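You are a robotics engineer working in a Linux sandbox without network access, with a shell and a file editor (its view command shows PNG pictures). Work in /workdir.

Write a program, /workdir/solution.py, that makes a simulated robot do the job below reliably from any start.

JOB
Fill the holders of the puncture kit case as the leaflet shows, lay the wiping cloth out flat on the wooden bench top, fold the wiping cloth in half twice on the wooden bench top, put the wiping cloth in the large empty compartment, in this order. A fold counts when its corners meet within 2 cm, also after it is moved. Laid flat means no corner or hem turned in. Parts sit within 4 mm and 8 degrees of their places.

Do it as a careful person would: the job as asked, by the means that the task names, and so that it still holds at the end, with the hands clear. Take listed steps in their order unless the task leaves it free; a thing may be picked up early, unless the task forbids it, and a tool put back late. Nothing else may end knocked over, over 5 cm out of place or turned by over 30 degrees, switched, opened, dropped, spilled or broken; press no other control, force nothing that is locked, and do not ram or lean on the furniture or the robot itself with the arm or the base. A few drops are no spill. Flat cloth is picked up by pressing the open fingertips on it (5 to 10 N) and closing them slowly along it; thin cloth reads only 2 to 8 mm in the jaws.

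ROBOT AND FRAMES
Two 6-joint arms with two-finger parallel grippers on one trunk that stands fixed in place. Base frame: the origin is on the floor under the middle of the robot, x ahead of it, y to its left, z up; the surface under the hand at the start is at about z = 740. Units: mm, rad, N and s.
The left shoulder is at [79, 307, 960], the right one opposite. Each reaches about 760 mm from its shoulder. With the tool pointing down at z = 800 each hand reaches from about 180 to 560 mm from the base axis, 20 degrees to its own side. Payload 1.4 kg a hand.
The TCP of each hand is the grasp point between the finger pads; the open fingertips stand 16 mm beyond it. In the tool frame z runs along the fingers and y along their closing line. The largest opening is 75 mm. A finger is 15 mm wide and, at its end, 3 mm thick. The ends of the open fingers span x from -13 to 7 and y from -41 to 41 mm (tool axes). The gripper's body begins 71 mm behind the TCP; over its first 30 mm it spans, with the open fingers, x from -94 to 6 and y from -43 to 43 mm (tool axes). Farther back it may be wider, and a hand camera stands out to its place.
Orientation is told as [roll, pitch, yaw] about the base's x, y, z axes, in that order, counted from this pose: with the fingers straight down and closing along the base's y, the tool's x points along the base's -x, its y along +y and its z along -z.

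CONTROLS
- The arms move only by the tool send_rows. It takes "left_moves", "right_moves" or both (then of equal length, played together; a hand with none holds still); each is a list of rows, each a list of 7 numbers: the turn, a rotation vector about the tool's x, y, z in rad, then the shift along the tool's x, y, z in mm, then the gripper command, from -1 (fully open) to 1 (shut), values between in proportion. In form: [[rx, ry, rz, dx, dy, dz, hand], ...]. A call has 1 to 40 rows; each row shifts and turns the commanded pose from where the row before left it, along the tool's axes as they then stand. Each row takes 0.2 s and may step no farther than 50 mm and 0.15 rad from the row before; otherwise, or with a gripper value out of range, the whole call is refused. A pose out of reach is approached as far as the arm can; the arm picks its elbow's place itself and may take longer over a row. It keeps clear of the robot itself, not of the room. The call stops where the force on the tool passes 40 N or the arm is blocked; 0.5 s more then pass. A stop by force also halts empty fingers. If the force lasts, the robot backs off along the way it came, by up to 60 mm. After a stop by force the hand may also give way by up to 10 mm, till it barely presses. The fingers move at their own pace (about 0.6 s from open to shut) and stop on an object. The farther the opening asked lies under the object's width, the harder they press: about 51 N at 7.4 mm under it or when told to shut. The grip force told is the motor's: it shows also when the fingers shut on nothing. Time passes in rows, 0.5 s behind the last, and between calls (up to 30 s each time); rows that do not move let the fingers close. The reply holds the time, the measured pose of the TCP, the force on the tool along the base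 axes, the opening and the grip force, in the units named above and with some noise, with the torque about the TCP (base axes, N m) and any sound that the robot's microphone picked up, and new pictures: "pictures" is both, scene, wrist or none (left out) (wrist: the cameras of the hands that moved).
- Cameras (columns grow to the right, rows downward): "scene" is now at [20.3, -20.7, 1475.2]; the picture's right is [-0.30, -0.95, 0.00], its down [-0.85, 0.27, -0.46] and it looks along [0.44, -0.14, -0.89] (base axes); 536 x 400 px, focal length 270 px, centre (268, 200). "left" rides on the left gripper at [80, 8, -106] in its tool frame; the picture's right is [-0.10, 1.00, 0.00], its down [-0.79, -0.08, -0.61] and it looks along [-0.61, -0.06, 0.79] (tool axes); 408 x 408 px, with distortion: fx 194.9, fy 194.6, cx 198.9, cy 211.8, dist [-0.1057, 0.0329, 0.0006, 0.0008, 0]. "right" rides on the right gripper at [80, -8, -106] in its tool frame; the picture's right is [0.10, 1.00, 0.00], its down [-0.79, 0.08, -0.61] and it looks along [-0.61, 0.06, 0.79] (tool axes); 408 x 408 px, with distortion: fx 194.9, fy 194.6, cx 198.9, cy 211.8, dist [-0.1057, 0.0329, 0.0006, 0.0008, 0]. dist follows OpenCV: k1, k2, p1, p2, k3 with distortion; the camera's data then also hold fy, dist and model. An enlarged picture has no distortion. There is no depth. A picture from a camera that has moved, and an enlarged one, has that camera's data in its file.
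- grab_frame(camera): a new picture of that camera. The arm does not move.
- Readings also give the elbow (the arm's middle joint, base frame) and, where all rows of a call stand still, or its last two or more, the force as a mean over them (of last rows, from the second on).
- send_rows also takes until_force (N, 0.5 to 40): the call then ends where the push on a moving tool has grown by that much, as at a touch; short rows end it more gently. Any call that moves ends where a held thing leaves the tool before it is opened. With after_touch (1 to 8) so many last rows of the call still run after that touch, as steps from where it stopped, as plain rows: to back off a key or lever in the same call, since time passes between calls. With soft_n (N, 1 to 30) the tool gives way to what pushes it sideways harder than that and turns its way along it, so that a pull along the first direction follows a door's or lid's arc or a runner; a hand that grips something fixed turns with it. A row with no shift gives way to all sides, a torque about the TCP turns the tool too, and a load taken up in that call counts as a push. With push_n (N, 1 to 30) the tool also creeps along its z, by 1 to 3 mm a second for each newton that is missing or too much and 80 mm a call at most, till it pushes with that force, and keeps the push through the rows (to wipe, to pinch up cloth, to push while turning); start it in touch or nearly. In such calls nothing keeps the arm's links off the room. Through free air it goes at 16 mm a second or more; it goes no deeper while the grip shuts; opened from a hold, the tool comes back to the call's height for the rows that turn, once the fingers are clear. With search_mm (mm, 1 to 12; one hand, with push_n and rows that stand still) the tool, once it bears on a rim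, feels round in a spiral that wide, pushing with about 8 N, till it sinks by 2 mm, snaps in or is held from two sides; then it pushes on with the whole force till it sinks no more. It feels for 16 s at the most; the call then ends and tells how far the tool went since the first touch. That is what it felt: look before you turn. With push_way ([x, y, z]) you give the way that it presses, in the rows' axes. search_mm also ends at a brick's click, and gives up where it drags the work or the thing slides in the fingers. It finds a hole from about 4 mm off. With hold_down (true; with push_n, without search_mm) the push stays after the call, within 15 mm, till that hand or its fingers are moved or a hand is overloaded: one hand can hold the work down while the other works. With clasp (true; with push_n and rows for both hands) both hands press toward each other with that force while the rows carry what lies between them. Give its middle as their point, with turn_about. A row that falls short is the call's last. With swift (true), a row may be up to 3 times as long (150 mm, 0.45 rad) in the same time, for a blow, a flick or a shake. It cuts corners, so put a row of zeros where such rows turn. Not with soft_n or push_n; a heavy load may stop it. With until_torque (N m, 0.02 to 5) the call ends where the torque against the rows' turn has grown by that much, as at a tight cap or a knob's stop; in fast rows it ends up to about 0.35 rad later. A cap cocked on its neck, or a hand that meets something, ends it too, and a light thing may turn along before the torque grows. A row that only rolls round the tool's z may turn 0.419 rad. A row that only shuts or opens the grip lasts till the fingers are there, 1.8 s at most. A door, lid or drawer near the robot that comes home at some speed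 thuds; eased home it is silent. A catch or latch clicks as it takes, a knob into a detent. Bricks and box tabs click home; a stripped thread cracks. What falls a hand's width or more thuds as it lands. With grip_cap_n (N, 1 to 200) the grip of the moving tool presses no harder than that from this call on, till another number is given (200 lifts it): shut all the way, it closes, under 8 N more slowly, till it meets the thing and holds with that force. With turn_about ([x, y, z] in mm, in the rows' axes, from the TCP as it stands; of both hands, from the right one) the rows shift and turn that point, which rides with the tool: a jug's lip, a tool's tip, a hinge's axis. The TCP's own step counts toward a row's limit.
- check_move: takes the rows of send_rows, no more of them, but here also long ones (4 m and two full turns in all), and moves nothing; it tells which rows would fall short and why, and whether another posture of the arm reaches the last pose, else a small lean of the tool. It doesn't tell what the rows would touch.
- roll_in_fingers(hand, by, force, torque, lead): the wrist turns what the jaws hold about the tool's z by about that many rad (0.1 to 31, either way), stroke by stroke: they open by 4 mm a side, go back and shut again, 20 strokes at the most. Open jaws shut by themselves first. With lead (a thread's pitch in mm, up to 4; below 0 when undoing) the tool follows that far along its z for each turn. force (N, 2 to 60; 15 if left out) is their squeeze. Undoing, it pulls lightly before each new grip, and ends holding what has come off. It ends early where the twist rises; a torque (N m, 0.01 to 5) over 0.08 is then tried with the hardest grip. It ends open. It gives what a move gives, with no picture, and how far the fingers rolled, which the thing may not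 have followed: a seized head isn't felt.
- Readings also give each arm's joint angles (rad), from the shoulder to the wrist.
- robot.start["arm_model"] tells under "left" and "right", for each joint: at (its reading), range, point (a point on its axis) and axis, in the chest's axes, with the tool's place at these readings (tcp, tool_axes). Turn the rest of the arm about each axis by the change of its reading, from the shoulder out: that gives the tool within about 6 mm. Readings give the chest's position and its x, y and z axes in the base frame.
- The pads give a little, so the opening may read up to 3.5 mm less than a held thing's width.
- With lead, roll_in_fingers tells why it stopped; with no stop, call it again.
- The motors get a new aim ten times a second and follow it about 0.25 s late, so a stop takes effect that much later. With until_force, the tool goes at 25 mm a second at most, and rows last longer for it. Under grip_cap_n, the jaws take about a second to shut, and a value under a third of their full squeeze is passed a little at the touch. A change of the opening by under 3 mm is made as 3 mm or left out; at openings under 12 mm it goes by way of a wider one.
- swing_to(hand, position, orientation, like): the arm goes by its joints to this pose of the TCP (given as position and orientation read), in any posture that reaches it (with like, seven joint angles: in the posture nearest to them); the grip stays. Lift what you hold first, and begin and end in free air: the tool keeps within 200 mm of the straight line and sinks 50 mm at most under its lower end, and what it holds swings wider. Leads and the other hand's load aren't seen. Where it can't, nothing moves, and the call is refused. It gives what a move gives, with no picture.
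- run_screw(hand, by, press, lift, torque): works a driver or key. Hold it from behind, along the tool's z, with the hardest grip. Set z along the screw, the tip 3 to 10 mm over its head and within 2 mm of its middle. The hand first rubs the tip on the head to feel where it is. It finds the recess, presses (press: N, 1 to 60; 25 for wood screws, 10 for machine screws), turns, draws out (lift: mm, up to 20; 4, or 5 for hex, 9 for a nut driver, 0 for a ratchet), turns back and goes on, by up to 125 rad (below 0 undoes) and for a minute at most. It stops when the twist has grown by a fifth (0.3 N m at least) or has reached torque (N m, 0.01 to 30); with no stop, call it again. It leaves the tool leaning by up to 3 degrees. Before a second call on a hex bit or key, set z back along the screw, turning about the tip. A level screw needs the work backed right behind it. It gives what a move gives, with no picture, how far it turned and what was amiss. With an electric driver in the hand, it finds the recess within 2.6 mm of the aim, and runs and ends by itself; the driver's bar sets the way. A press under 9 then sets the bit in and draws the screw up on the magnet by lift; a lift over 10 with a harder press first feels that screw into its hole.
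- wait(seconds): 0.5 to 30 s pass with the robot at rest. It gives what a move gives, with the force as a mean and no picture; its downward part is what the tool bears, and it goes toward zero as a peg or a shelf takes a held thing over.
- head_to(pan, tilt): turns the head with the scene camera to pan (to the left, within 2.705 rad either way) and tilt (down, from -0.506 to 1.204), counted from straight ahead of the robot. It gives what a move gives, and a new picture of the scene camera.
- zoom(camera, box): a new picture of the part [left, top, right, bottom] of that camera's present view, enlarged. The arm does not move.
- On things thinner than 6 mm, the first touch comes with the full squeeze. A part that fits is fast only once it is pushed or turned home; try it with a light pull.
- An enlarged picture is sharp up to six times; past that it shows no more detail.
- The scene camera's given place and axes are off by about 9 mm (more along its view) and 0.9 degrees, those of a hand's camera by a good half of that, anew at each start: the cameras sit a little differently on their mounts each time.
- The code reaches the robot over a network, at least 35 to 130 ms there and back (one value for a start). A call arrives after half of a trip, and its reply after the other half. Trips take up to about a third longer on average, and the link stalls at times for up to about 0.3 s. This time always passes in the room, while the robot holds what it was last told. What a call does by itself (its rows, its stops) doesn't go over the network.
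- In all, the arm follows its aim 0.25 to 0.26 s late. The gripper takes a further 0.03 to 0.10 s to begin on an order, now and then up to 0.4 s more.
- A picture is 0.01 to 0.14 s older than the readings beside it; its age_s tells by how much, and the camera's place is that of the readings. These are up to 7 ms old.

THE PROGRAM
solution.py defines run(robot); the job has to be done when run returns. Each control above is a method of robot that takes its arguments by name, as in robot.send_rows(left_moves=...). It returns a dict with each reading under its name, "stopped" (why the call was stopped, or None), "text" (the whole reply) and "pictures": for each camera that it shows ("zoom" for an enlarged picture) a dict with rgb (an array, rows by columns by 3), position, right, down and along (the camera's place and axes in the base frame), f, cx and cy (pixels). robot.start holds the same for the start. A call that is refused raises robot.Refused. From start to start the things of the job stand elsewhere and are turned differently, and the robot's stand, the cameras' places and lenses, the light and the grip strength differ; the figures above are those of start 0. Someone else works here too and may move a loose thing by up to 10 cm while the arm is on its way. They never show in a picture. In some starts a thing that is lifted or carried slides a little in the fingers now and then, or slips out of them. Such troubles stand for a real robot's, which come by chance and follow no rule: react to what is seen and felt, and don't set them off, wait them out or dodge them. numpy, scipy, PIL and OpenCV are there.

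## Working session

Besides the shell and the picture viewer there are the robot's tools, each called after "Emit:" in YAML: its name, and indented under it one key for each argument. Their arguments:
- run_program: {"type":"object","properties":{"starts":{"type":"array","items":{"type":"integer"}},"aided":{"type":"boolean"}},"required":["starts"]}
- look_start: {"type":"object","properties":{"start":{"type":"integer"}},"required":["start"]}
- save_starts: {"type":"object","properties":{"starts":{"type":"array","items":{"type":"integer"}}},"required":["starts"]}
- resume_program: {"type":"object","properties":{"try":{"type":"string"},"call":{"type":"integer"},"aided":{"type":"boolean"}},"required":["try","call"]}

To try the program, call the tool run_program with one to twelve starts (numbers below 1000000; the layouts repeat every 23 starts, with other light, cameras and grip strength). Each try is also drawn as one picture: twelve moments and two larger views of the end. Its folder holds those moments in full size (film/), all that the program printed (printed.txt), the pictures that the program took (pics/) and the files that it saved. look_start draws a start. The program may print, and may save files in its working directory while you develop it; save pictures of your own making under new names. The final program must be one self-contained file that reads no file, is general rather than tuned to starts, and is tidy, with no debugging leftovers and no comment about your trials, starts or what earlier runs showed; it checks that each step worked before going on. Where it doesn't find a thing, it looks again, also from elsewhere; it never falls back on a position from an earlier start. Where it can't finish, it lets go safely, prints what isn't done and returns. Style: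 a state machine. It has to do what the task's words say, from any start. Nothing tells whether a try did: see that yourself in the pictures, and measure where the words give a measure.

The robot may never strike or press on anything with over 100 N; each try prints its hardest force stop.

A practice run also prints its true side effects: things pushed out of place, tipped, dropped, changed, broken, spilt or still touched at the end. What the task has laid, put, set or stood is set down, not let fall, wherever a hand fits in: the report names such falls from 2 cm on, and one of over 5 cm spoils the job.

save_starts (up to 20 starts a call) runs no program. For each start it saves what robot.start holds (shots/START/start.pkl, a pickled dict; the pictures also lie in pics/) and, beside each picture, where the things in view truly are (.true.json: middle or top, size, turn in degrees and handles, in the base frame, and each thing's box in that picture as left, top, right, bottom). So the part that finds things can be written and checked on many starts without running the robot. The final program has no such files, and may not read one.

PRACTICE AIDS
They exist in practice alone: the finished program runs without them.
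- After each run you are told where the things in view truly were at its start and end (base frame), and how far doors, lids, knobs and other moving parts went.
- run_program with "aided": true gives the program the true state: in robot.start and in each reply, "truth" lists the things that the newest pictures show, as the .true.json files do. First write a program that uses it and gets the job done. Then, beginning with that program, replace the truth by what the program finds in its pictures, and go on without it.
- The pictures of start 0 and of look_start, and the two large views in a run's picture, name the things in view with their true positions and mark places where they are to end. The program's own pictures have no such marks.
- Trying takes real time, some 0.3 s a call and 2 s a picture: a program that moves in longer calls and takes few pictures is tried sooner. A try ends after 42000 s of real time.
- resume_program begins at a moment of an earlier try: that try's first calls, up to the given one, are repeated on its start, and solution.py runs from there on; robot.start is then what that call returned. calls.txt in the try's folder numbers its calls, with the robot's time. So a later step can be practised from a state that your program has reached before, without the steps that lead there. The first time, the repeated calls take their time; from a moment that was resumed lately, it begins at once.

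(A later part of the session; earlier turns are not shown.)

```bash
cd /workdir && wc -l src/*.py && ls dev runs | tail -60
```

```text
   104 src/00_head.py
   140 src/10_arm.py
   214 src/20_view.py
   138 src/30_case.py
    42 src/35_board.py
   235 src/40_parts.py
   163 src/50_cloth.py
    69 src/55_layout.py
   132 src/60_calib.py
   250 src/70_rig.py
   113 src/80_job.py
   114 src/82_planner.py
   363 src/83_filler.py
   196 src/85_clothhands.py
   199 src/87_clothwork.py
   108 src/90_machine.py
  2580 total
036_start20
036_start21
036_start3
036_start4
036_start8
037_start2
038_start5
039_start5
040_start2
041_start2
042_start2
043_start2
044_start2
045_start2
046_start2
047_start2
048_start2
049_start2
050_start2
051_start2
052_start2
053_start2
054_start2
055_start2
056_start2
057_start0
057_start1
057_start11
057_start13
057_start2
057_start3
057_start4
057_start7
058_start1
059_start1
060_start1
061_start1
062_start7
063_start7
064_start7
065_start7
066_start7
067_start0
067_start11
067_start13
067_start14
067_start3
067_start4
067_start5
067_start7
068_start5
069_start5
070_start5
071_start5
072_start5
073_start5
074_start5
075_start5
076_start5
077_start5
```

```bash
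cd /workdir && cat src/80_job.py src/90_machine.py
```

```text
# ----------------------------------------------------------------------------- the job

HEAD_POSES = ((0.0, 1.1), (-0.4, 1.0), (0.4, 1.0))


class Bench:
    """Finds the case with the scene camera and calibrates the arms on it."""

    def __init__(self, rig):
        self.rig, self.calibration = rig, rig.calibration

    def find_case(self):
        """Search the bench for the case and measure its pose anew."""
        for pan, tilt in HEAD_POSES:
            rough = spot_case(self.rig.turn_head(pan, tilt))
            if rough is None:
                continue
            view = self.rig.zoom_on(apply(rough, CASE_SHELL), 25)
            fits = [fit_case(view, stepped(rough, [0, 0, flip, 0, 0, 0]), (20, 12, 8, 6)) for flip in (0, np.pi)]
            T, info, share = fit_case_widely(view, max(fits, key=lambda fit: fit[2])[0], 0.01)
            trace("find_case", [f[2] for f in fits], share)
            if share > 0.45:
                self.calibration.move_case(T)
                if self.calibration.see_case("scene", view, T, info):
                    return
        raise Setback("the case was not found")

    def check_case(self):
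        """Make sure that the case is where it was, or find it."""
        if self.sight_case("scene", self.rig.zoom_on(apply(self.calibration.case(), CASE_SHELL), 25), 0.005) is None:
            self.find_case()

    def view_holders(self):
        return self.rig.zoom_on(apply(self.calibration.case(), [-95, 0, 0]), 120)

    def sight_case(self, camera, view, turn=0.02, least=0.5):
        """Fit the case in a view and learn from it; gives its pose there, or None."""
        T, info, share = fit_case_widely(view, self.calibration.case(), turn)
        ok = share > least and self.calibration.see_case(camera, view, T, info)
        trace("sight", camera, share, self.calibration.surprise, step_between(self.calibration.case(), T) * [57, 57, 57, 1, 1, 1])
        return T if ok else None

    def calibrate(self, hand):
        """Look at the case from poses spread over the hand's work space."""
        rig, views, learnt = self.rig, [], 0
        rig.jaws[hand] = 75.0
        for target in self._viewpoints(hand):
            rig.travel(hand, target, 850.0, 240.0, rest=1)
            views.append(rig.look(hand))
            learnt += self.sight_case(hand, views[-1], 0.08) is not None
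        tips = find_fingertips(views, self.calibration.mounts[hand], rig.width(hand))
        trace("mount before", self.calibration.state[Calibration.ARM[hand]][12:18])
        if learnt < 4 or tips is None or not self.calibration.see_fingertips(hand, views[0], tips, rig.width(hand)):
            raise Setback(f"the {hand} arm could not be calibrated")
        trace("mount after", self.calibration.state[Calibration.ARM[hand]], self.calibration.surprise)

    def _viewpoints(self, hand, x=SLOT_X):
        holders = apply(self.calibration.case(), [x, 0, 0])
        toward = bearing(hand, holders)
        wishes = [(0.0, 0.0, 930, 30), (0.9, 0.0, 880, 60), (1.5, 0.3, 860, 20), (0.3, 0.45, 870, 150),
                  (0.0, -0.2, 850, -40), (-0.7, 0.1, 870, 110), (-1.4, 0.25, 870, 40)]
        for roll, tilt, z, back in wishes:
            for retreat in np.arange(0, 1.01, 0.05):
                yaw = toward + roll * (1 - 0.8 * retreat)
                point = holders - rot(EZ * yaw) @ EX * back - rot(EZ * toward) @ EX * 300 * retreat
                T = tool_pose([max(point[0], 270), point[1], z], yaw, tilt + 0.5 * retreat, toward)
                if reach_margin(hand, T) > 0.05:
                    yield T
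                    break

    def slide_case(self, goal):
        """Push the case over the bench by a side wall, until its middle is at a place."""
        rig, hand = self.rig, "right"
        for _ in range(4):
            case = self.calibration.case()
            way = at_height(goal, BENCH_Z) - case[:3, 3]
            if np.linalg.norm(way) < 20:
                return
            grip = self._wall_grip(hand, case, way)
            rig.jaws[hand] = 18.0
            rig.travel(hand, shifted(grip, EZ * 45), 850.0, rest=1)
            seen = self.sight_case(hand, rig.look(hand))
            if seen is None:
                self.refind_case(hand)
                continue
            grip = seen @ inverse(case) @ grip
            rig.go({hand: [grip]}, 70)
            rig.set_jaws(hand, 0.0, grip_cap_n=200)
            start = rig.at(hand)
            rig.move({hand: [shifted(grip, way + unit(way) * 8)]}, 80, loaded=True)
            trace("slid", rig.width(hand), rig.force(hand))
            moved = rig.at(hand)[:3, 3] - start[:3, 3]
            rig.work_jaws(18.0, {hand: rig.at(hand)})
            self.calibration.move_case(shifted(case, moved))
            self.refind_case(hand)
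        raise Setback("the case did not slide into place")

    def _wall_grip(self, hand, case, way):
        yaw = heading(case[:3, 0] * np.sign(case[0, 0]))
        for tilt in np.arange(0.0, 0.72, 0.06):
            for side in (-1, 1):
                grip = tool_pose(apply(case, [-22, 98 * side, 23]), yaw, tilt)
                if min(self.rig.margin(hand, shifted(grip, d), 15) for d in (EZ * 45, way)) > 0.12:
                    return grip
        raise Setback("the case is out of reach")

    def refind_case(self, hand):
        """Measure the case's pose from above with a hand, or else search for it."""
        self.rig.travel(hand, next(self._viewpoints(hand, 0)), 850.0, rest=1)
        if self.sight_case(hand, self.rig.look(hand), 0.06) is None:
            self.rig.park(*HANDS)
            self.find_case()


class Job:
    """The state machine. A state is a method that does a step, checks it and gives the next state."""
    PATIENCE = 12  # setbacks that a state may have
    STEPS = ("filling the holders", "laying the cloth flat", "the first fold", "the second fold", "stowing the cloth")

    def __init__(self, robot):
        self.rig = Rig(robot)
        self.bench = Bench(self.rig)
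        self.filler = Filler(self.rig, self.bench)
        self.cloth = self.home = None
        self.uncalibrated = list(HANDS)
        self.done = 0  # of the steps
        self.visits, self.setbacks = Counter(), Counter()

    def run(self, state=None):
        state = state or self.find_case
        while state is not None:
            trace_state(self, state)
            self.visits[state.__name__] += 1
            try:
                state = state()
            except (Setback, self.rig.robot.Refused) as setback:
                trace("SETBACK", setback)
                state = self.recover(state)

    def recover(self, state):
        """Put down what is held; gives the state to go on with, or None once this one has failed too often."""
        self.setbacks[state.__name__] += 1
        for _ in range(3):
            try:
                self.filler.put_back()
                if self.cloth:
                    self.cloth.hands.set_down(self.cloth.point(370, -100, 0))
                break
            except (Setback, self.rig.robot.Refused) as setback:
                trace("SETBACK again", setback)
        if self.setbacks[state.__name__] > self.PATIENCE:
            return None
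        return {self.calibrate: self.find_case, self.pick: self.survey, self.place: self.survey,
                self.fold_once: self.spread, self.fold_twice: None, self.stow: None}.get(state, state)

    # The states

    def find_case(self):
        self.rig.park(*HANDS)
        self.bench.find_case()
        self.bench.sight_case("scene", self.bench.view_holders())
        return self.calibrate

    def calibrate(self):
        while self.uncalibrated:
            self.bench.calibrate(self.uncalibrated[0])
            self.rig.park(self.uncalibrated.pop(0))
        return self.survey

    def survey(self):
        self.filler.survey()
        if not self.filler.choose():
            self.done = 1
            return self.make_room
        lack = 265 - apply(self.rig.calibration.case(), [[RING_X, y, 0] for y, _ in RINGS])[:, 0].min()
        if lack > 35:
            self._slide(self.rig.calibration.case()[:3, 3] + EX * lack)
            return self.survey
        return self.pick

    def _slide(self, goal):
        if self.home is None:
            self.home = self.rig.calibration.case()[:3, 3]
        self.bench.slide_case(goal)

    def pick(self):
        self.filler.pick()
        return self.place

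    def place(self):
        self.filler.place()
        return self.survey

    def make_room(self):
        self.cloth = ClothWork(self.rig, self.filler.layout.board)
        self._slide([400, self.cloth.y - 380 - 150 * abs(self.rig.calibration.case()[1, 0])])
        return self.spread

    def spread(self):
        if self.cloth.spread():
            self.done = 2
            return self.fold_once
        return self.spread if self.visits["spread"] < V.get("tries", 30) else None

    def fold_once(self):
        self.cloth.fold_once()
        return self.fold_twice

    def fold_twice(self):
        self.cloth.fold_twice()
        return self.stow

    def stow(self):
        self.cloth.stow()
        return self.restore

    def restore(self):
        self.bench.slide_case(self.home)
        self.rig.park(*HANDS)
        trace_end(self)
```

```bash
cd /workdir && cat src/85_clothhands.py src/87_clothwork.py
```

```text
Grip = namedtuple("Grip", "cost tool yaw tilt")


class ClothHands:
    """Pinches the cloth with one hand or both, carries it and lays it down."""
    PRESS = 8.5

    def __init__(self, rig):
        self.rig, self.grips, self.room = rig, {}, 12

    def holds(self, hand):
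        return hand in self.grips and 1.0 < self.rig.width(hand) < 16

    # Postures

    def _reaches(self, hand, T):
        return reach_margin(hand, T) > -0.1 and self.rig.margin(hand, T, 15) > 0.08

    def _choices(self, options):
        """Choices of a grip for each hand with which the arms stay apart, the best first."""
        for grips in sorted(product(*options.values()), key=lambda grips: sum(grip.cost for grip in grips)):
            choice = dict(zip(options, grips))
            tools = [choice[hand].tool for hand in HANDS if hand in choice]
            readings = map(self.rig.calibration.reading_for, HANDS, tools)
            if len(tools) == 1 or arms_gap(*tools) > self.room and arms_gap(*readings) > self.room + 2:
                yield choice

    def _pinching(self, hand, place, across, freedom):
        for off, flip, tilt in product(np.unique(np.linspace(-freedom, freedom, 7)), (-1, 1), np.arange(-0.48, 0.81, 0.08)):
            yaw = wrap(heading(across) + off + flip * np.pi / 2)
            T = tips_pose(place, yaw, tilt)
            if self._reaches(hand, T) and self._reaches(hand, shifted(T, EZ * 30)):
                yield Grip(abs(off) + 3 * tilt ** 2 + 0.1 * abs(wrap(yaw - bearing(hand, place))), T, yaw, tilt)

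    def _holding(self, hand, grip, place, turn, lean):
        """Postures with the fingertips at a place; they cost the more, the farther they are from the lean asked for."""
        yaw = grip.yaw + turn
        best_tilt, best_sway = grip.tilt + lean @ level(yaw), lean @ level(yaw + np.pi / 2)
        tilts = best_tilt + np.arange(-0.3, 0.9, 0.1)
        for tilt in tilts[(tilts > -0.52) & (tilts < min(0.8 + (place[2] - BENCH_Z) / 200, 1.2))]:
            for sway in sorted(np.arange(-1.0, 1.05, 0.1), key=lambda sway: abs(sway - best_sway)):
                T = tips_pose(place, yaw, tilt, sway)
                if self._reaches(hand, T) and over_bench(T) > 6:
                    yield Grip(2 * (tilt - best_tilt) ** 2 + (sway - best_sway) ** 2, T, yaw, tilt)
                    break

    def _station(self, grips, places, turn=0.0, lean=0 * EZ):
        return next(self._choices({hand: list(self._holding(hand, grips[hand], place, turn, lean))
                                   for hand, place in places.items()}), None)

    def plan(self, places, across, freedom=0.0, stations=()):
        """The best grips at places that close about along a direction and can be taken through stations, or None."""
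        options = {hand: list(self._pinching(hand, place, across, freedom)) for hand, place in places.items()}
        for self.room in (40, 12):
            tried = Counter()
            for grips in self._choices(options):
                facing = tuple(level(grip.yaw) @ np.cross(EZ, across) > 0 for grip in grips.values())
                tried[facing] += 1
                if tried[facing] in (1, 4, 12) and all(self._station(grips, *station) for station in stations):
                    return grips
        return None

    # Moves

    def hover(self, cloth, grips, opening=40.0, sight=70):
        """Bring the open fingers over their grips; gives these as the hands' own cameras place them."""
        rig = self.rig
        if grips is None:
            raise Setback("the cloth is out of reach")
        rig.jaws.update(dict.fromkeys(grips, opening))
        rise = max(28, *(BENCH_Z + 140 - apply(grip.tool, CAMERA)[2] for grip in grips.values()))
        self._approach({hand: shifted(grip.tool, EZ * rise) for hand, grip in grips.items()})
        sighted = {}
        for hand, grip in grips.items():
            shift = cloth.shift_in(rig.look(hand), at_height(apply(grip.tool, TIPS), cloth.grid[0, 0, 2]), sight)
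            if shift is None:
                raise Setback("the cloth is not where it was seen")
            sighted[hand] = grip._replace(tool=shifted(grip.tool, shift))
        return sighted

    def _press(self, tools, force):
        """Set the fingertips down at poses, with a force or none; gives the poses that the hands then aim at."""
        rig = self.rig
        rig.go({hand: [shifted(T, EZ * 9)] for hand, T in tools.items()}, 70)
        for hand, T in tools.items():
            rig.ease(hand, shifted(T, EZ * 7 * (force > 0)), 1.5 if force else 0.8)
        aims = {hand: pressing(hand, T, force) if force else rig.aimed(hand) for hand, T in tools.items()}
        rig.go({hand: [T] for hand, T in aims.items()}, 50, rest=1, loaded=True)
        for hand in tools: trace_hand(rig, hand)
        return aims

    def _slide(self, tools, force):
        """Take pressing fingertips to other poses; the cloth's top layer goes along."""
        aims = {hand: pressing(hand, T, force) for hand, T in tools.items()}
        self.rig.move({hand: [T] for hand, T in aims.items()}, 50, rest=1, loaded=True)
        return aims

    def stroke(self, grips, way):
        """Draw the cloth over the bench under the fingertips, which leaves no crease in it."""
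        self._press({hand: grip.tool for hand, grip in grips.items()}, 4.0)
        self._slide({hand: shifted(grip.tool, way) for hand, grip in grips.items()}, 4.0)
        self.rig.move({hand: [shifted(self.rig.at(hand), EZ * rise) for rise in (3, 25)] for hand in grips}, 70)

    def pinch(self, grips, press=PRESS, draw=None, toward=0 * EZ):
        """Shut the fingers and lift them a little. Flat cloth has to be pressed on for that; a ridge does not.

        Where other layers may lie under the place, it is first drawn off them. Where layers must not shift,
        the fingers shut toward the one that pins them down.
        """
        rig, tools = self.rig, {hand: grip.tool for hand, grip in grips.items()}
        openings = dict(rig.jaws)
        for force in (press, 1.6 * press):
            rig.jaws.update({hand: openings[hand] for hand in tools})
            aims = self._press(tools, force)
            if draw is not None:
                tools, draw = {hand: shifted(T, draw) for hand, T in tools.items()}, None
                aims = self._slide(tools, force)
            ways = {hand: toward * (openings[hand] / 2 - 2) for hand in tools}
            rig.work_jaws(0.0, {hand: shifted(T, ways[hand]) for hand, T in aims.items()}, grip_cap_n=200)
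            rig.move({hand: [shifted(T, ways[hand] + EZ * 8)] for hand, T in tools.items()}, 70)
            self.grips.update(grips)
            for hand in tools: trace("pinch", hand, grips[hand].yaw, grips[hand].tilt, rig.width(hand))
            tools = {hand: T for hand, T in tools.items() if not self.holds(hand)}
            if not tools:
                return
        raise Setback("the fingers did not get hold of the cloth")

    def take_edge(self, cloth, hand, place, inward, stations):
        """Take a folded edge with all its layers: one finger pins them at a place, and the other closes in from outside."""
        grips = self.plan({hand: place - inward * 18}, inward, 0.0, stations)
        self.pinch(self.hover(cloth, grips, 40, 150), 4.0, toward=inward)
        tc(self.rig, "gripped")

    def _approach(self, targets):
        """Bring hands to poses; two come in from the sides."""
        middle = np.mean([T[:3, 3] for T in targets.values()], 0)
        for hand, T in targets.items():
            out = (T[:3, 3] - middle) * [1, 1, 0]
            self.rig.travel(hand, self._aside(hand, T, unit(out) * max(130 - np.linalg.norm(out), 0)), BENCH_Z + 90)
        self.rig.move({hand: [T] for hand, T in targets.items()}, rest=1)

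    def _aside(self, hand, T, way):
        return self.rig.raised(hand, shifted(T, way), T[2, 3] + 25)

    def carry(self, stations, speed=100.0):
        """Take the held places through stations: a point for each hand, how far the hands have turned, and which
        way and how far the fingers lean."""
        choices = [self._station(self.grips, *station) for station in stations]
        if None in choices:
            raise Setback("the cloth cannot be taken there")
        while choices:
            paths = {hand: [choice[hand].tool for choice in choices] for hand in self.grips}
            stopped = self.rig.move(paths, speed, loaded=len(paths) > 1)
            if not all(self.holds(hand) for hand in paths):
                raise Setback("the cloth slipped from the fingers")
            misses = sum(np.linalg.norm(np.array(path) - self.rig.at(hand), axis=(1, 2)) for hand, path in paths.items())
            choices = choices[misses.argmin() + 1:] if stopped else []

    def set_down(self, toward):
        """Lower whatever is still held, drawing it out toward a place, and let go."""
        empty = [hand for hand in self.grips if not self.holds(hand)]
        for hand in empty:
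            del self.grips[hand]
            self.rig.set_jaws(hand, 44.0)
            self.rig.park(hand)
        tips = {hand: apply(self.rig.at(hand), TIPS) for hand in self.grips}
        if tips:
            way = toward - np.mean(list(tips.values()), 0)
            for share in np.array([1, 0.5, 0]) * min(-way[2] / 120, 1):
                station = {hand: at_height(tip + way * share, BENCH_Z + 10) for hand, tip in tips.items()}, 0.0
                if self._station(self.grips, *station):
                    self.carry([station])
                    break
            self.let_go(0 * way)

    def let_go(self, onward, opening=44.0, smooth=False):
        """Open the fingers and rise. To smooth the pinched place out, upright fingers press on it as they open."""
        rig = self.rig
        tools = {hand: rig.at(hand) for hand in self.grips}
        starts, ends, aims = dict(tools), {}, {}
        for hand, T in tools.items():
            if smooth and abs(T[2, 1]) < 0.15:
                T = shifted(T, EZ * (BENCH_Z + 2 + 5.5 * abs(T[2, 0]) - apply(T, TIPS)[2]))
                ends[hand] = shifted(T, onward * opening / 2)
                starts[hand], aims[hand] = (pressing(hand, held, V.get("unpress", 6.0)) for held in (T, ends[hand]))
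            else:
                aims[hand] = ends[hand] = shifted(T, onward * 8 + EZ * abs(T[2, 1]) * opening / 2)
        rig.move({hand: [T] for hand, T in starts.items()}, 50, loaded=True)
        rig.work_jaws(opening, aims)
        for hand in tools: trace_hand(rig, hand)
        self.grips = {}
        middle = np.mean([T[:3, 3] for T in ends.values()], 0)
        rig.move({hand: [T, shifted(T, EZ * 22), self._aside(hand, shifted(T, EZ * 22), unit(T[:3, 3] - middle) * 60)]
                  for hand, T in ends.items()}, 80)


class ClothWork:
    """Spreads, folds and stows the cloth, on the free strip of bench beside the parts board."""

    def __init__(self, rig, board):
        self.rig, self.hands, self.board = rig, ClothHands(rig), board
        self.y = min(0.0, apply(board, rectangle(BOARD_HALF))[:, 1].min() - CLOTH_SIDE / 2 - 35)
        self.lays = self.strokes = self.sense = 0

    def point(self, x, aside, height):
        return np.array([x, self.y + aside, BENCH_Z + height])

    def look(self):
        self.rig.park(*HANDS)
        for pan, tilt in HEAD_POSES:
            covered = spot_cloth(self.rig.turn_head(pan, tilt))
            if covered is not None:
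                cloth = ClothMap(self.rig.zoom_on(covered[::5], 75), covered.mean(0))
                if cloth.area > 8000:
                    trace_cloth(cloth)
                    return cloth
        raise Setback("the cloth was not found")

    def off_board(self, points):
        """How far points are from the parts board."""
        return outside(self.board, BOARD_HALF, points).min()

    # Spreading

    def spread(self):
        """One step toward a flat cloth; True once it is flat."""
        cloth = self.look()
        if cloth.unevenness < V.get("even", 1) + 0.08 * max(self.lays - 1, 0) and self.off_board(cloth.outline) > 0:
            return True
        if cloth.area > 0.84 * CLOTH_SIDE ** 2 and self.strokes < 2:
            self.strokes += 1
            self._smooth(cloth)
            return False
        hems = [hem for hem in cloth.hems() if hem.flaws < 3]
        trace("hems", [(round(h.flaws, 1), round(h.outward[0], 1)) for h in hems])
        hems.sort(key=lambda hem: hem.flaws + (0.15 + 0.4 * self.sense) * hem.outward[0] + 1.5 * hem.outward[1] ** 4)
        if not any(self._lay(cloth, hem) for hem in hems[:3]):
            self._pull(cloth)
        return False

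    def _smooth(self, cloth):
        """Draw the cloth away from its most uneven side, which then trails flat."""
        def roughness(k):
            before, side, after = (cloth.sides[(k + step) % 4] for step in (-1, 0, 1))
            drawn_in = CLOTH_SIDE - min(before.length, after.length)
            return side.sag + drawn_in + 10 * self.sense * side.outward[0] - 6 * side.turns.sum()

        side = cloth.sides[max(range(4), key=roughness) - 2]
        way = side.outward * min(75, self.off_board(side.points + side.outward * 75) + 70)
        end = side.middle - side.outward * 22 + way
        plans = [self.hands.plan({hand: end}, side.along, 0.3) for hand in HANDS]
        grips = min(filter(None, plans), key=lambda grips: sum(grip.cost for grip in grips.values()), default=None)
        trace("CLOTH smooth", way)
        if grips:
            grips = {hand: grip._replace(tool=shifted(grip.tool, -way)) for hand, grip in grips.items()}
            self.hands.stroke(self.hands.hover(cloth, grips, 60.0, 150), way)

    def _pull(self, cloth):
        """Drag the cloth by one corner, so that a hem trails straight behind it."""
        way, self.sense, self.strokes = level(-0.75 * np.pi), 0, 0
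        for corner in sorted(cloth.corners, key=lambda k: -cloth.outline[k] @ way - 25 * min(cloth.turns[k], 1.4)):
            tip = cloth.outline[corner]
            outward = unit(tip - cloth.points[np.linalg.norm(cloth.points - tip, axis=1) < 45].mean(0))
            place = cloth.hold_near(tip, outward, V.get("deep0", 24))
            place[2] += (BOARD_TOP - BENCH_Z) * (self.off_board(place) < 12)
            plans = []
            for hand in HANDS:
                trail = self._trailing(hand, place)
                grips = self.hands.plan({hand: place}, outward, 1.2, trail)
                if grips:
                    plans.append((grips[hand].cost + trail[-1][0][hand][1] / 100, grips, trail))
            if plans:
                _, grips, trail = min(plans, key=itemgetter(0))
                self.hands.pinch(self.hands.hover(cloth, grips))
                self.hands.carry(trail)
                self.hands.let_go(-EY, smooth=V.get("smooth0", True))
                return
        raise Setback("no corner of the cloth is within reach")

    def _trailing(self, hand, start):
        """Stations that draw the cloth out behind a corner; where there is no run-up, it is first lifted back."""
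        goal = self.point(370, -125, 0)
        goal[1] = max(goal[1], ARM_BASE[hand][1] - 540)
        high = V.get('high', 45)
        path = [start + (goal - start) * 0.15 + EZ * high, start + (goal - start) * 0.5 + EZ * high, goal + EZ * 20, goal + EZ * 8]
        if np.linalg.norm(goal - start) < 200:
            path[:1] = [goal + [40, 100, 200], goal + [60, 270, 280], goal + [40, 200, 120]]
        return [({hand: point}, 0.0) for point in path]

    def _lay(self, cloth, hem):
        """Hang the cloth up by the ends of a hem and draw it out over the bench, if the hands can do that."""
        places = {hand: cloth.hold_near(hem.end_for(hand), hem.outward, V.get("deep1", 28), V.get("side1", 24)) for hand in HANDS}
        sense, draw = np.sign(hem.outward[0]), hem.outward * 15
        facing = np.cross(unit(places["left"] - places["right"]), EZ) * sense
        slack = 2 - 0.8 * np.clip(CLOTH_SIDE - 6 - hem.length, 0, 25)
        stations = self._draping({hand: place + draw for hand, place in places.items()}, facing, CLOTH_SIDE - 42,
                                 self.point(400 + 120 * sense, 0, 0), EX * sense, slack, 60, ((18, 24), (0, 6)))
        if self.off_board(list(places.values())) < 30 or np.linalg.norm(places["left"] - places["right"]) < 120:
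            return False
        grips = self.hands.plan(places, hem.outward, 0.3, [stations[2], stations[-2]])
        if grips:
            self.lays, self.strokes, self.sense = self.lays + 1, 0, sense
            self.hands.pinch(self.hands.hover(cloth, grips), draw=draw)
            self._drape(stations)
            self.hands.let_go(EX * sense, smooth=V.get("smooth1", True))
        return bool(grips)

    @staticmethod
    def _draping(places, facing, length, end, onward, slack=2, slide=55, ending=((0, 8),)):
        """Stations that hang so long a cloth up from some places, turn it to face onward, and draw it out to an end."""
        start, turn = np.mean(list(places.values()), 0), wrap(heading(onward) - heading(facing))
        top = end - onward * (length + slide) + EZ * (length + 30)
        rising = [(start + EZ * length * 0.5, 0), (at_height((2 * start + top) / 3, top[2]), turn / 3), (top, turn)]
        slope = [(-length * rest - slide * lag, length * rest + 8) for rest, lag in ((1, 0.85), (0.85, 0.4), (0.5, 0.15), (0.15, 0))]
        sinking = [(end + onward * ahead + EZ * height, turn) for ahead, height in (*slope, *ending)]
        offsets = {hand: place - start - unit(place - start) * slack / 2 for hand, place in places.items()}
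        return [({hand: middle + rot(EZ * turned) @ offset for hand, offset in offsets.items()}, turned)
                for middle, turned in rising + sinking]

    def _drape(self, stations):
        self.hands.carry(stations[:3])
        self.rig.robot.wait(seconds=1.0)
        trace_hang(self.rig)
        self.hands.carry(stations[3:])

    # Folding

    def fold_once(self):
        """Lift the cloth by the line that halves it, so that its halves hang together, and lay it down crease first."""
        cloth, length = self.look(), CLOTH_SIDE / 2 - 18
        right, left = cloth.box.reshape(2, 2, 3).mean(1)
        along = unit(left - right)
        places, facing = {"left": left - along * 15, "right": right + along * 15}, np.cross(EZ, along)
        stations = self._draping(places, facing, length, self.point(378, -20, 0), -EX)
        stations[-4:] = [(*station, EX * lean * V.get("sway1", 0.9)) for station, lean in zip(stations[-4:], (0.3, 0.7, 1, 1))]
        self.hands.pinch(self.hands.hover(cloth, self.hands.plan(places, facing, 0.0, stations[2::5]), sight=180))
        self._drape(stations)
        tc(self.rig, "laid")
        self.hands.let_go(-EX, 20)

    def fold_twice(self):
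        """Take one end of the crease, where both layers are joined, and swing it round onto the other end."""
        cloth, hand = self.look(), "right"
        right, left = cloth.box[[0, 3]]
        along = unit(left - right)
        inward = np.cross(along, EZ)
        start, end = right + along * 22 + inward * 20, left - along * V.get("short", 13) + inward * V.get("in2", 20) + EZ * 10
        stations = self._swinging(hand, start, end)
        self.hands.take_edge(cloth, hand, start, inward, stations[3::3])
        self.hands.carry(stations[:6], 80)
        self.rig.robot.wait(seconds=0.5)
        trace_wide(self.rig, hand)
        shift = cloth.shift_in(self.rig.look(hand), left, 55)
        self.hands.carry(self._swinging(hand, start, end + (0 if shift is None else shift))[6:], 60)
        tc(self.rig, "laid")
        self.hands.let_go(-inward, 20)

    @staticmethod
    def _swinging(hand, start, end):
        """Stations on a half circle that leans over the cloth's open side, so that the free corners trail into place."""
        stations = []
        for turn, rise, slack, sway in ((0, 0.26, 0, 0), (0.17, 0.6, 8, 0), (0.8, 0.84, 14, 0), (1.57, 0.84, 15, 0), (2.1, 0.77, 13, 0.2),
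                                        (2.53, 0.6, 9, 0.4), (2.83, 0.4, 5, 0.6), (3.02, 0.2, 2, 0.8), (3.1, 0.1, 0, 0.9), (np.pi, 0.02, 0, 0.9)):
            outward = level(heading(start - end) + turn)
            way = (outward * np.cos(rise) + EZ * np.sin(rise)) * (np.linalg.norm(end - start) / 2 - slack)
            stations.append(({hand: (start + end) / 2 + way}, turn, outward * rise + np.cross(outward, EZ) * sway))
        return stations

    def stow(self):
        """Draw the folded cloth by its closed corner over the case's wall and along the compartment's diagonal."""
        cloth, hand = self.look(), "right"
        crease = cloth.side_facing(-EY)
        held = cloth.box[0] - crease.outward * V.get("deep3", 24) + crease.along * V.get("along3", 24)
        case = self.rig.calibration.case()
        middle, way = apply(case, [COMPARTMENT_X, 0, CASE_FLOOR]), unit(case[:3, 0] - case[:3, 1] * np.sign(case[1, 1]))
        stations = self._towing(hand, held, unit(crease.outward - crease.along), middle + way * V.get("end3", 76), way)
        self.hands.take_edge(cloth, hand, held, -crease.outward, stations[::3])
        self.hands.carry(stations, 80)
        self.hands.let_go(0 * way, 30)

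    @staticmethod
    def _towing(hand, start, facing, end, way):
        """Stations on a curve that ends along a way; the hand turns just as the trailing cloth does, so it is not twisted."""
        gate = end - way * 200
        bend = gate - way * 110
        path = [(1 - t) ** 2 * start + 2 * t * (1 - t) * bend + t ** 2 * gate for t in np.linspace(0, 1, 61)]
        path += list(np.linspace(gate, end, 61)[1:])
        tail, turns = start - facing * 125, []
        for point in path:
            tail = point - unit(point - tail) * 125
            turns.append(wrap(heading(point - tail) - heading(facing)))
        heights = np.interp(range(len(path)), (0, 40, 60, 100, 120), (12, 25, 50, 45, 8))
        return [({hand: point + EZ * height}, turn) for point, height, turn in zip(path, heights, turns)][10::10]
```

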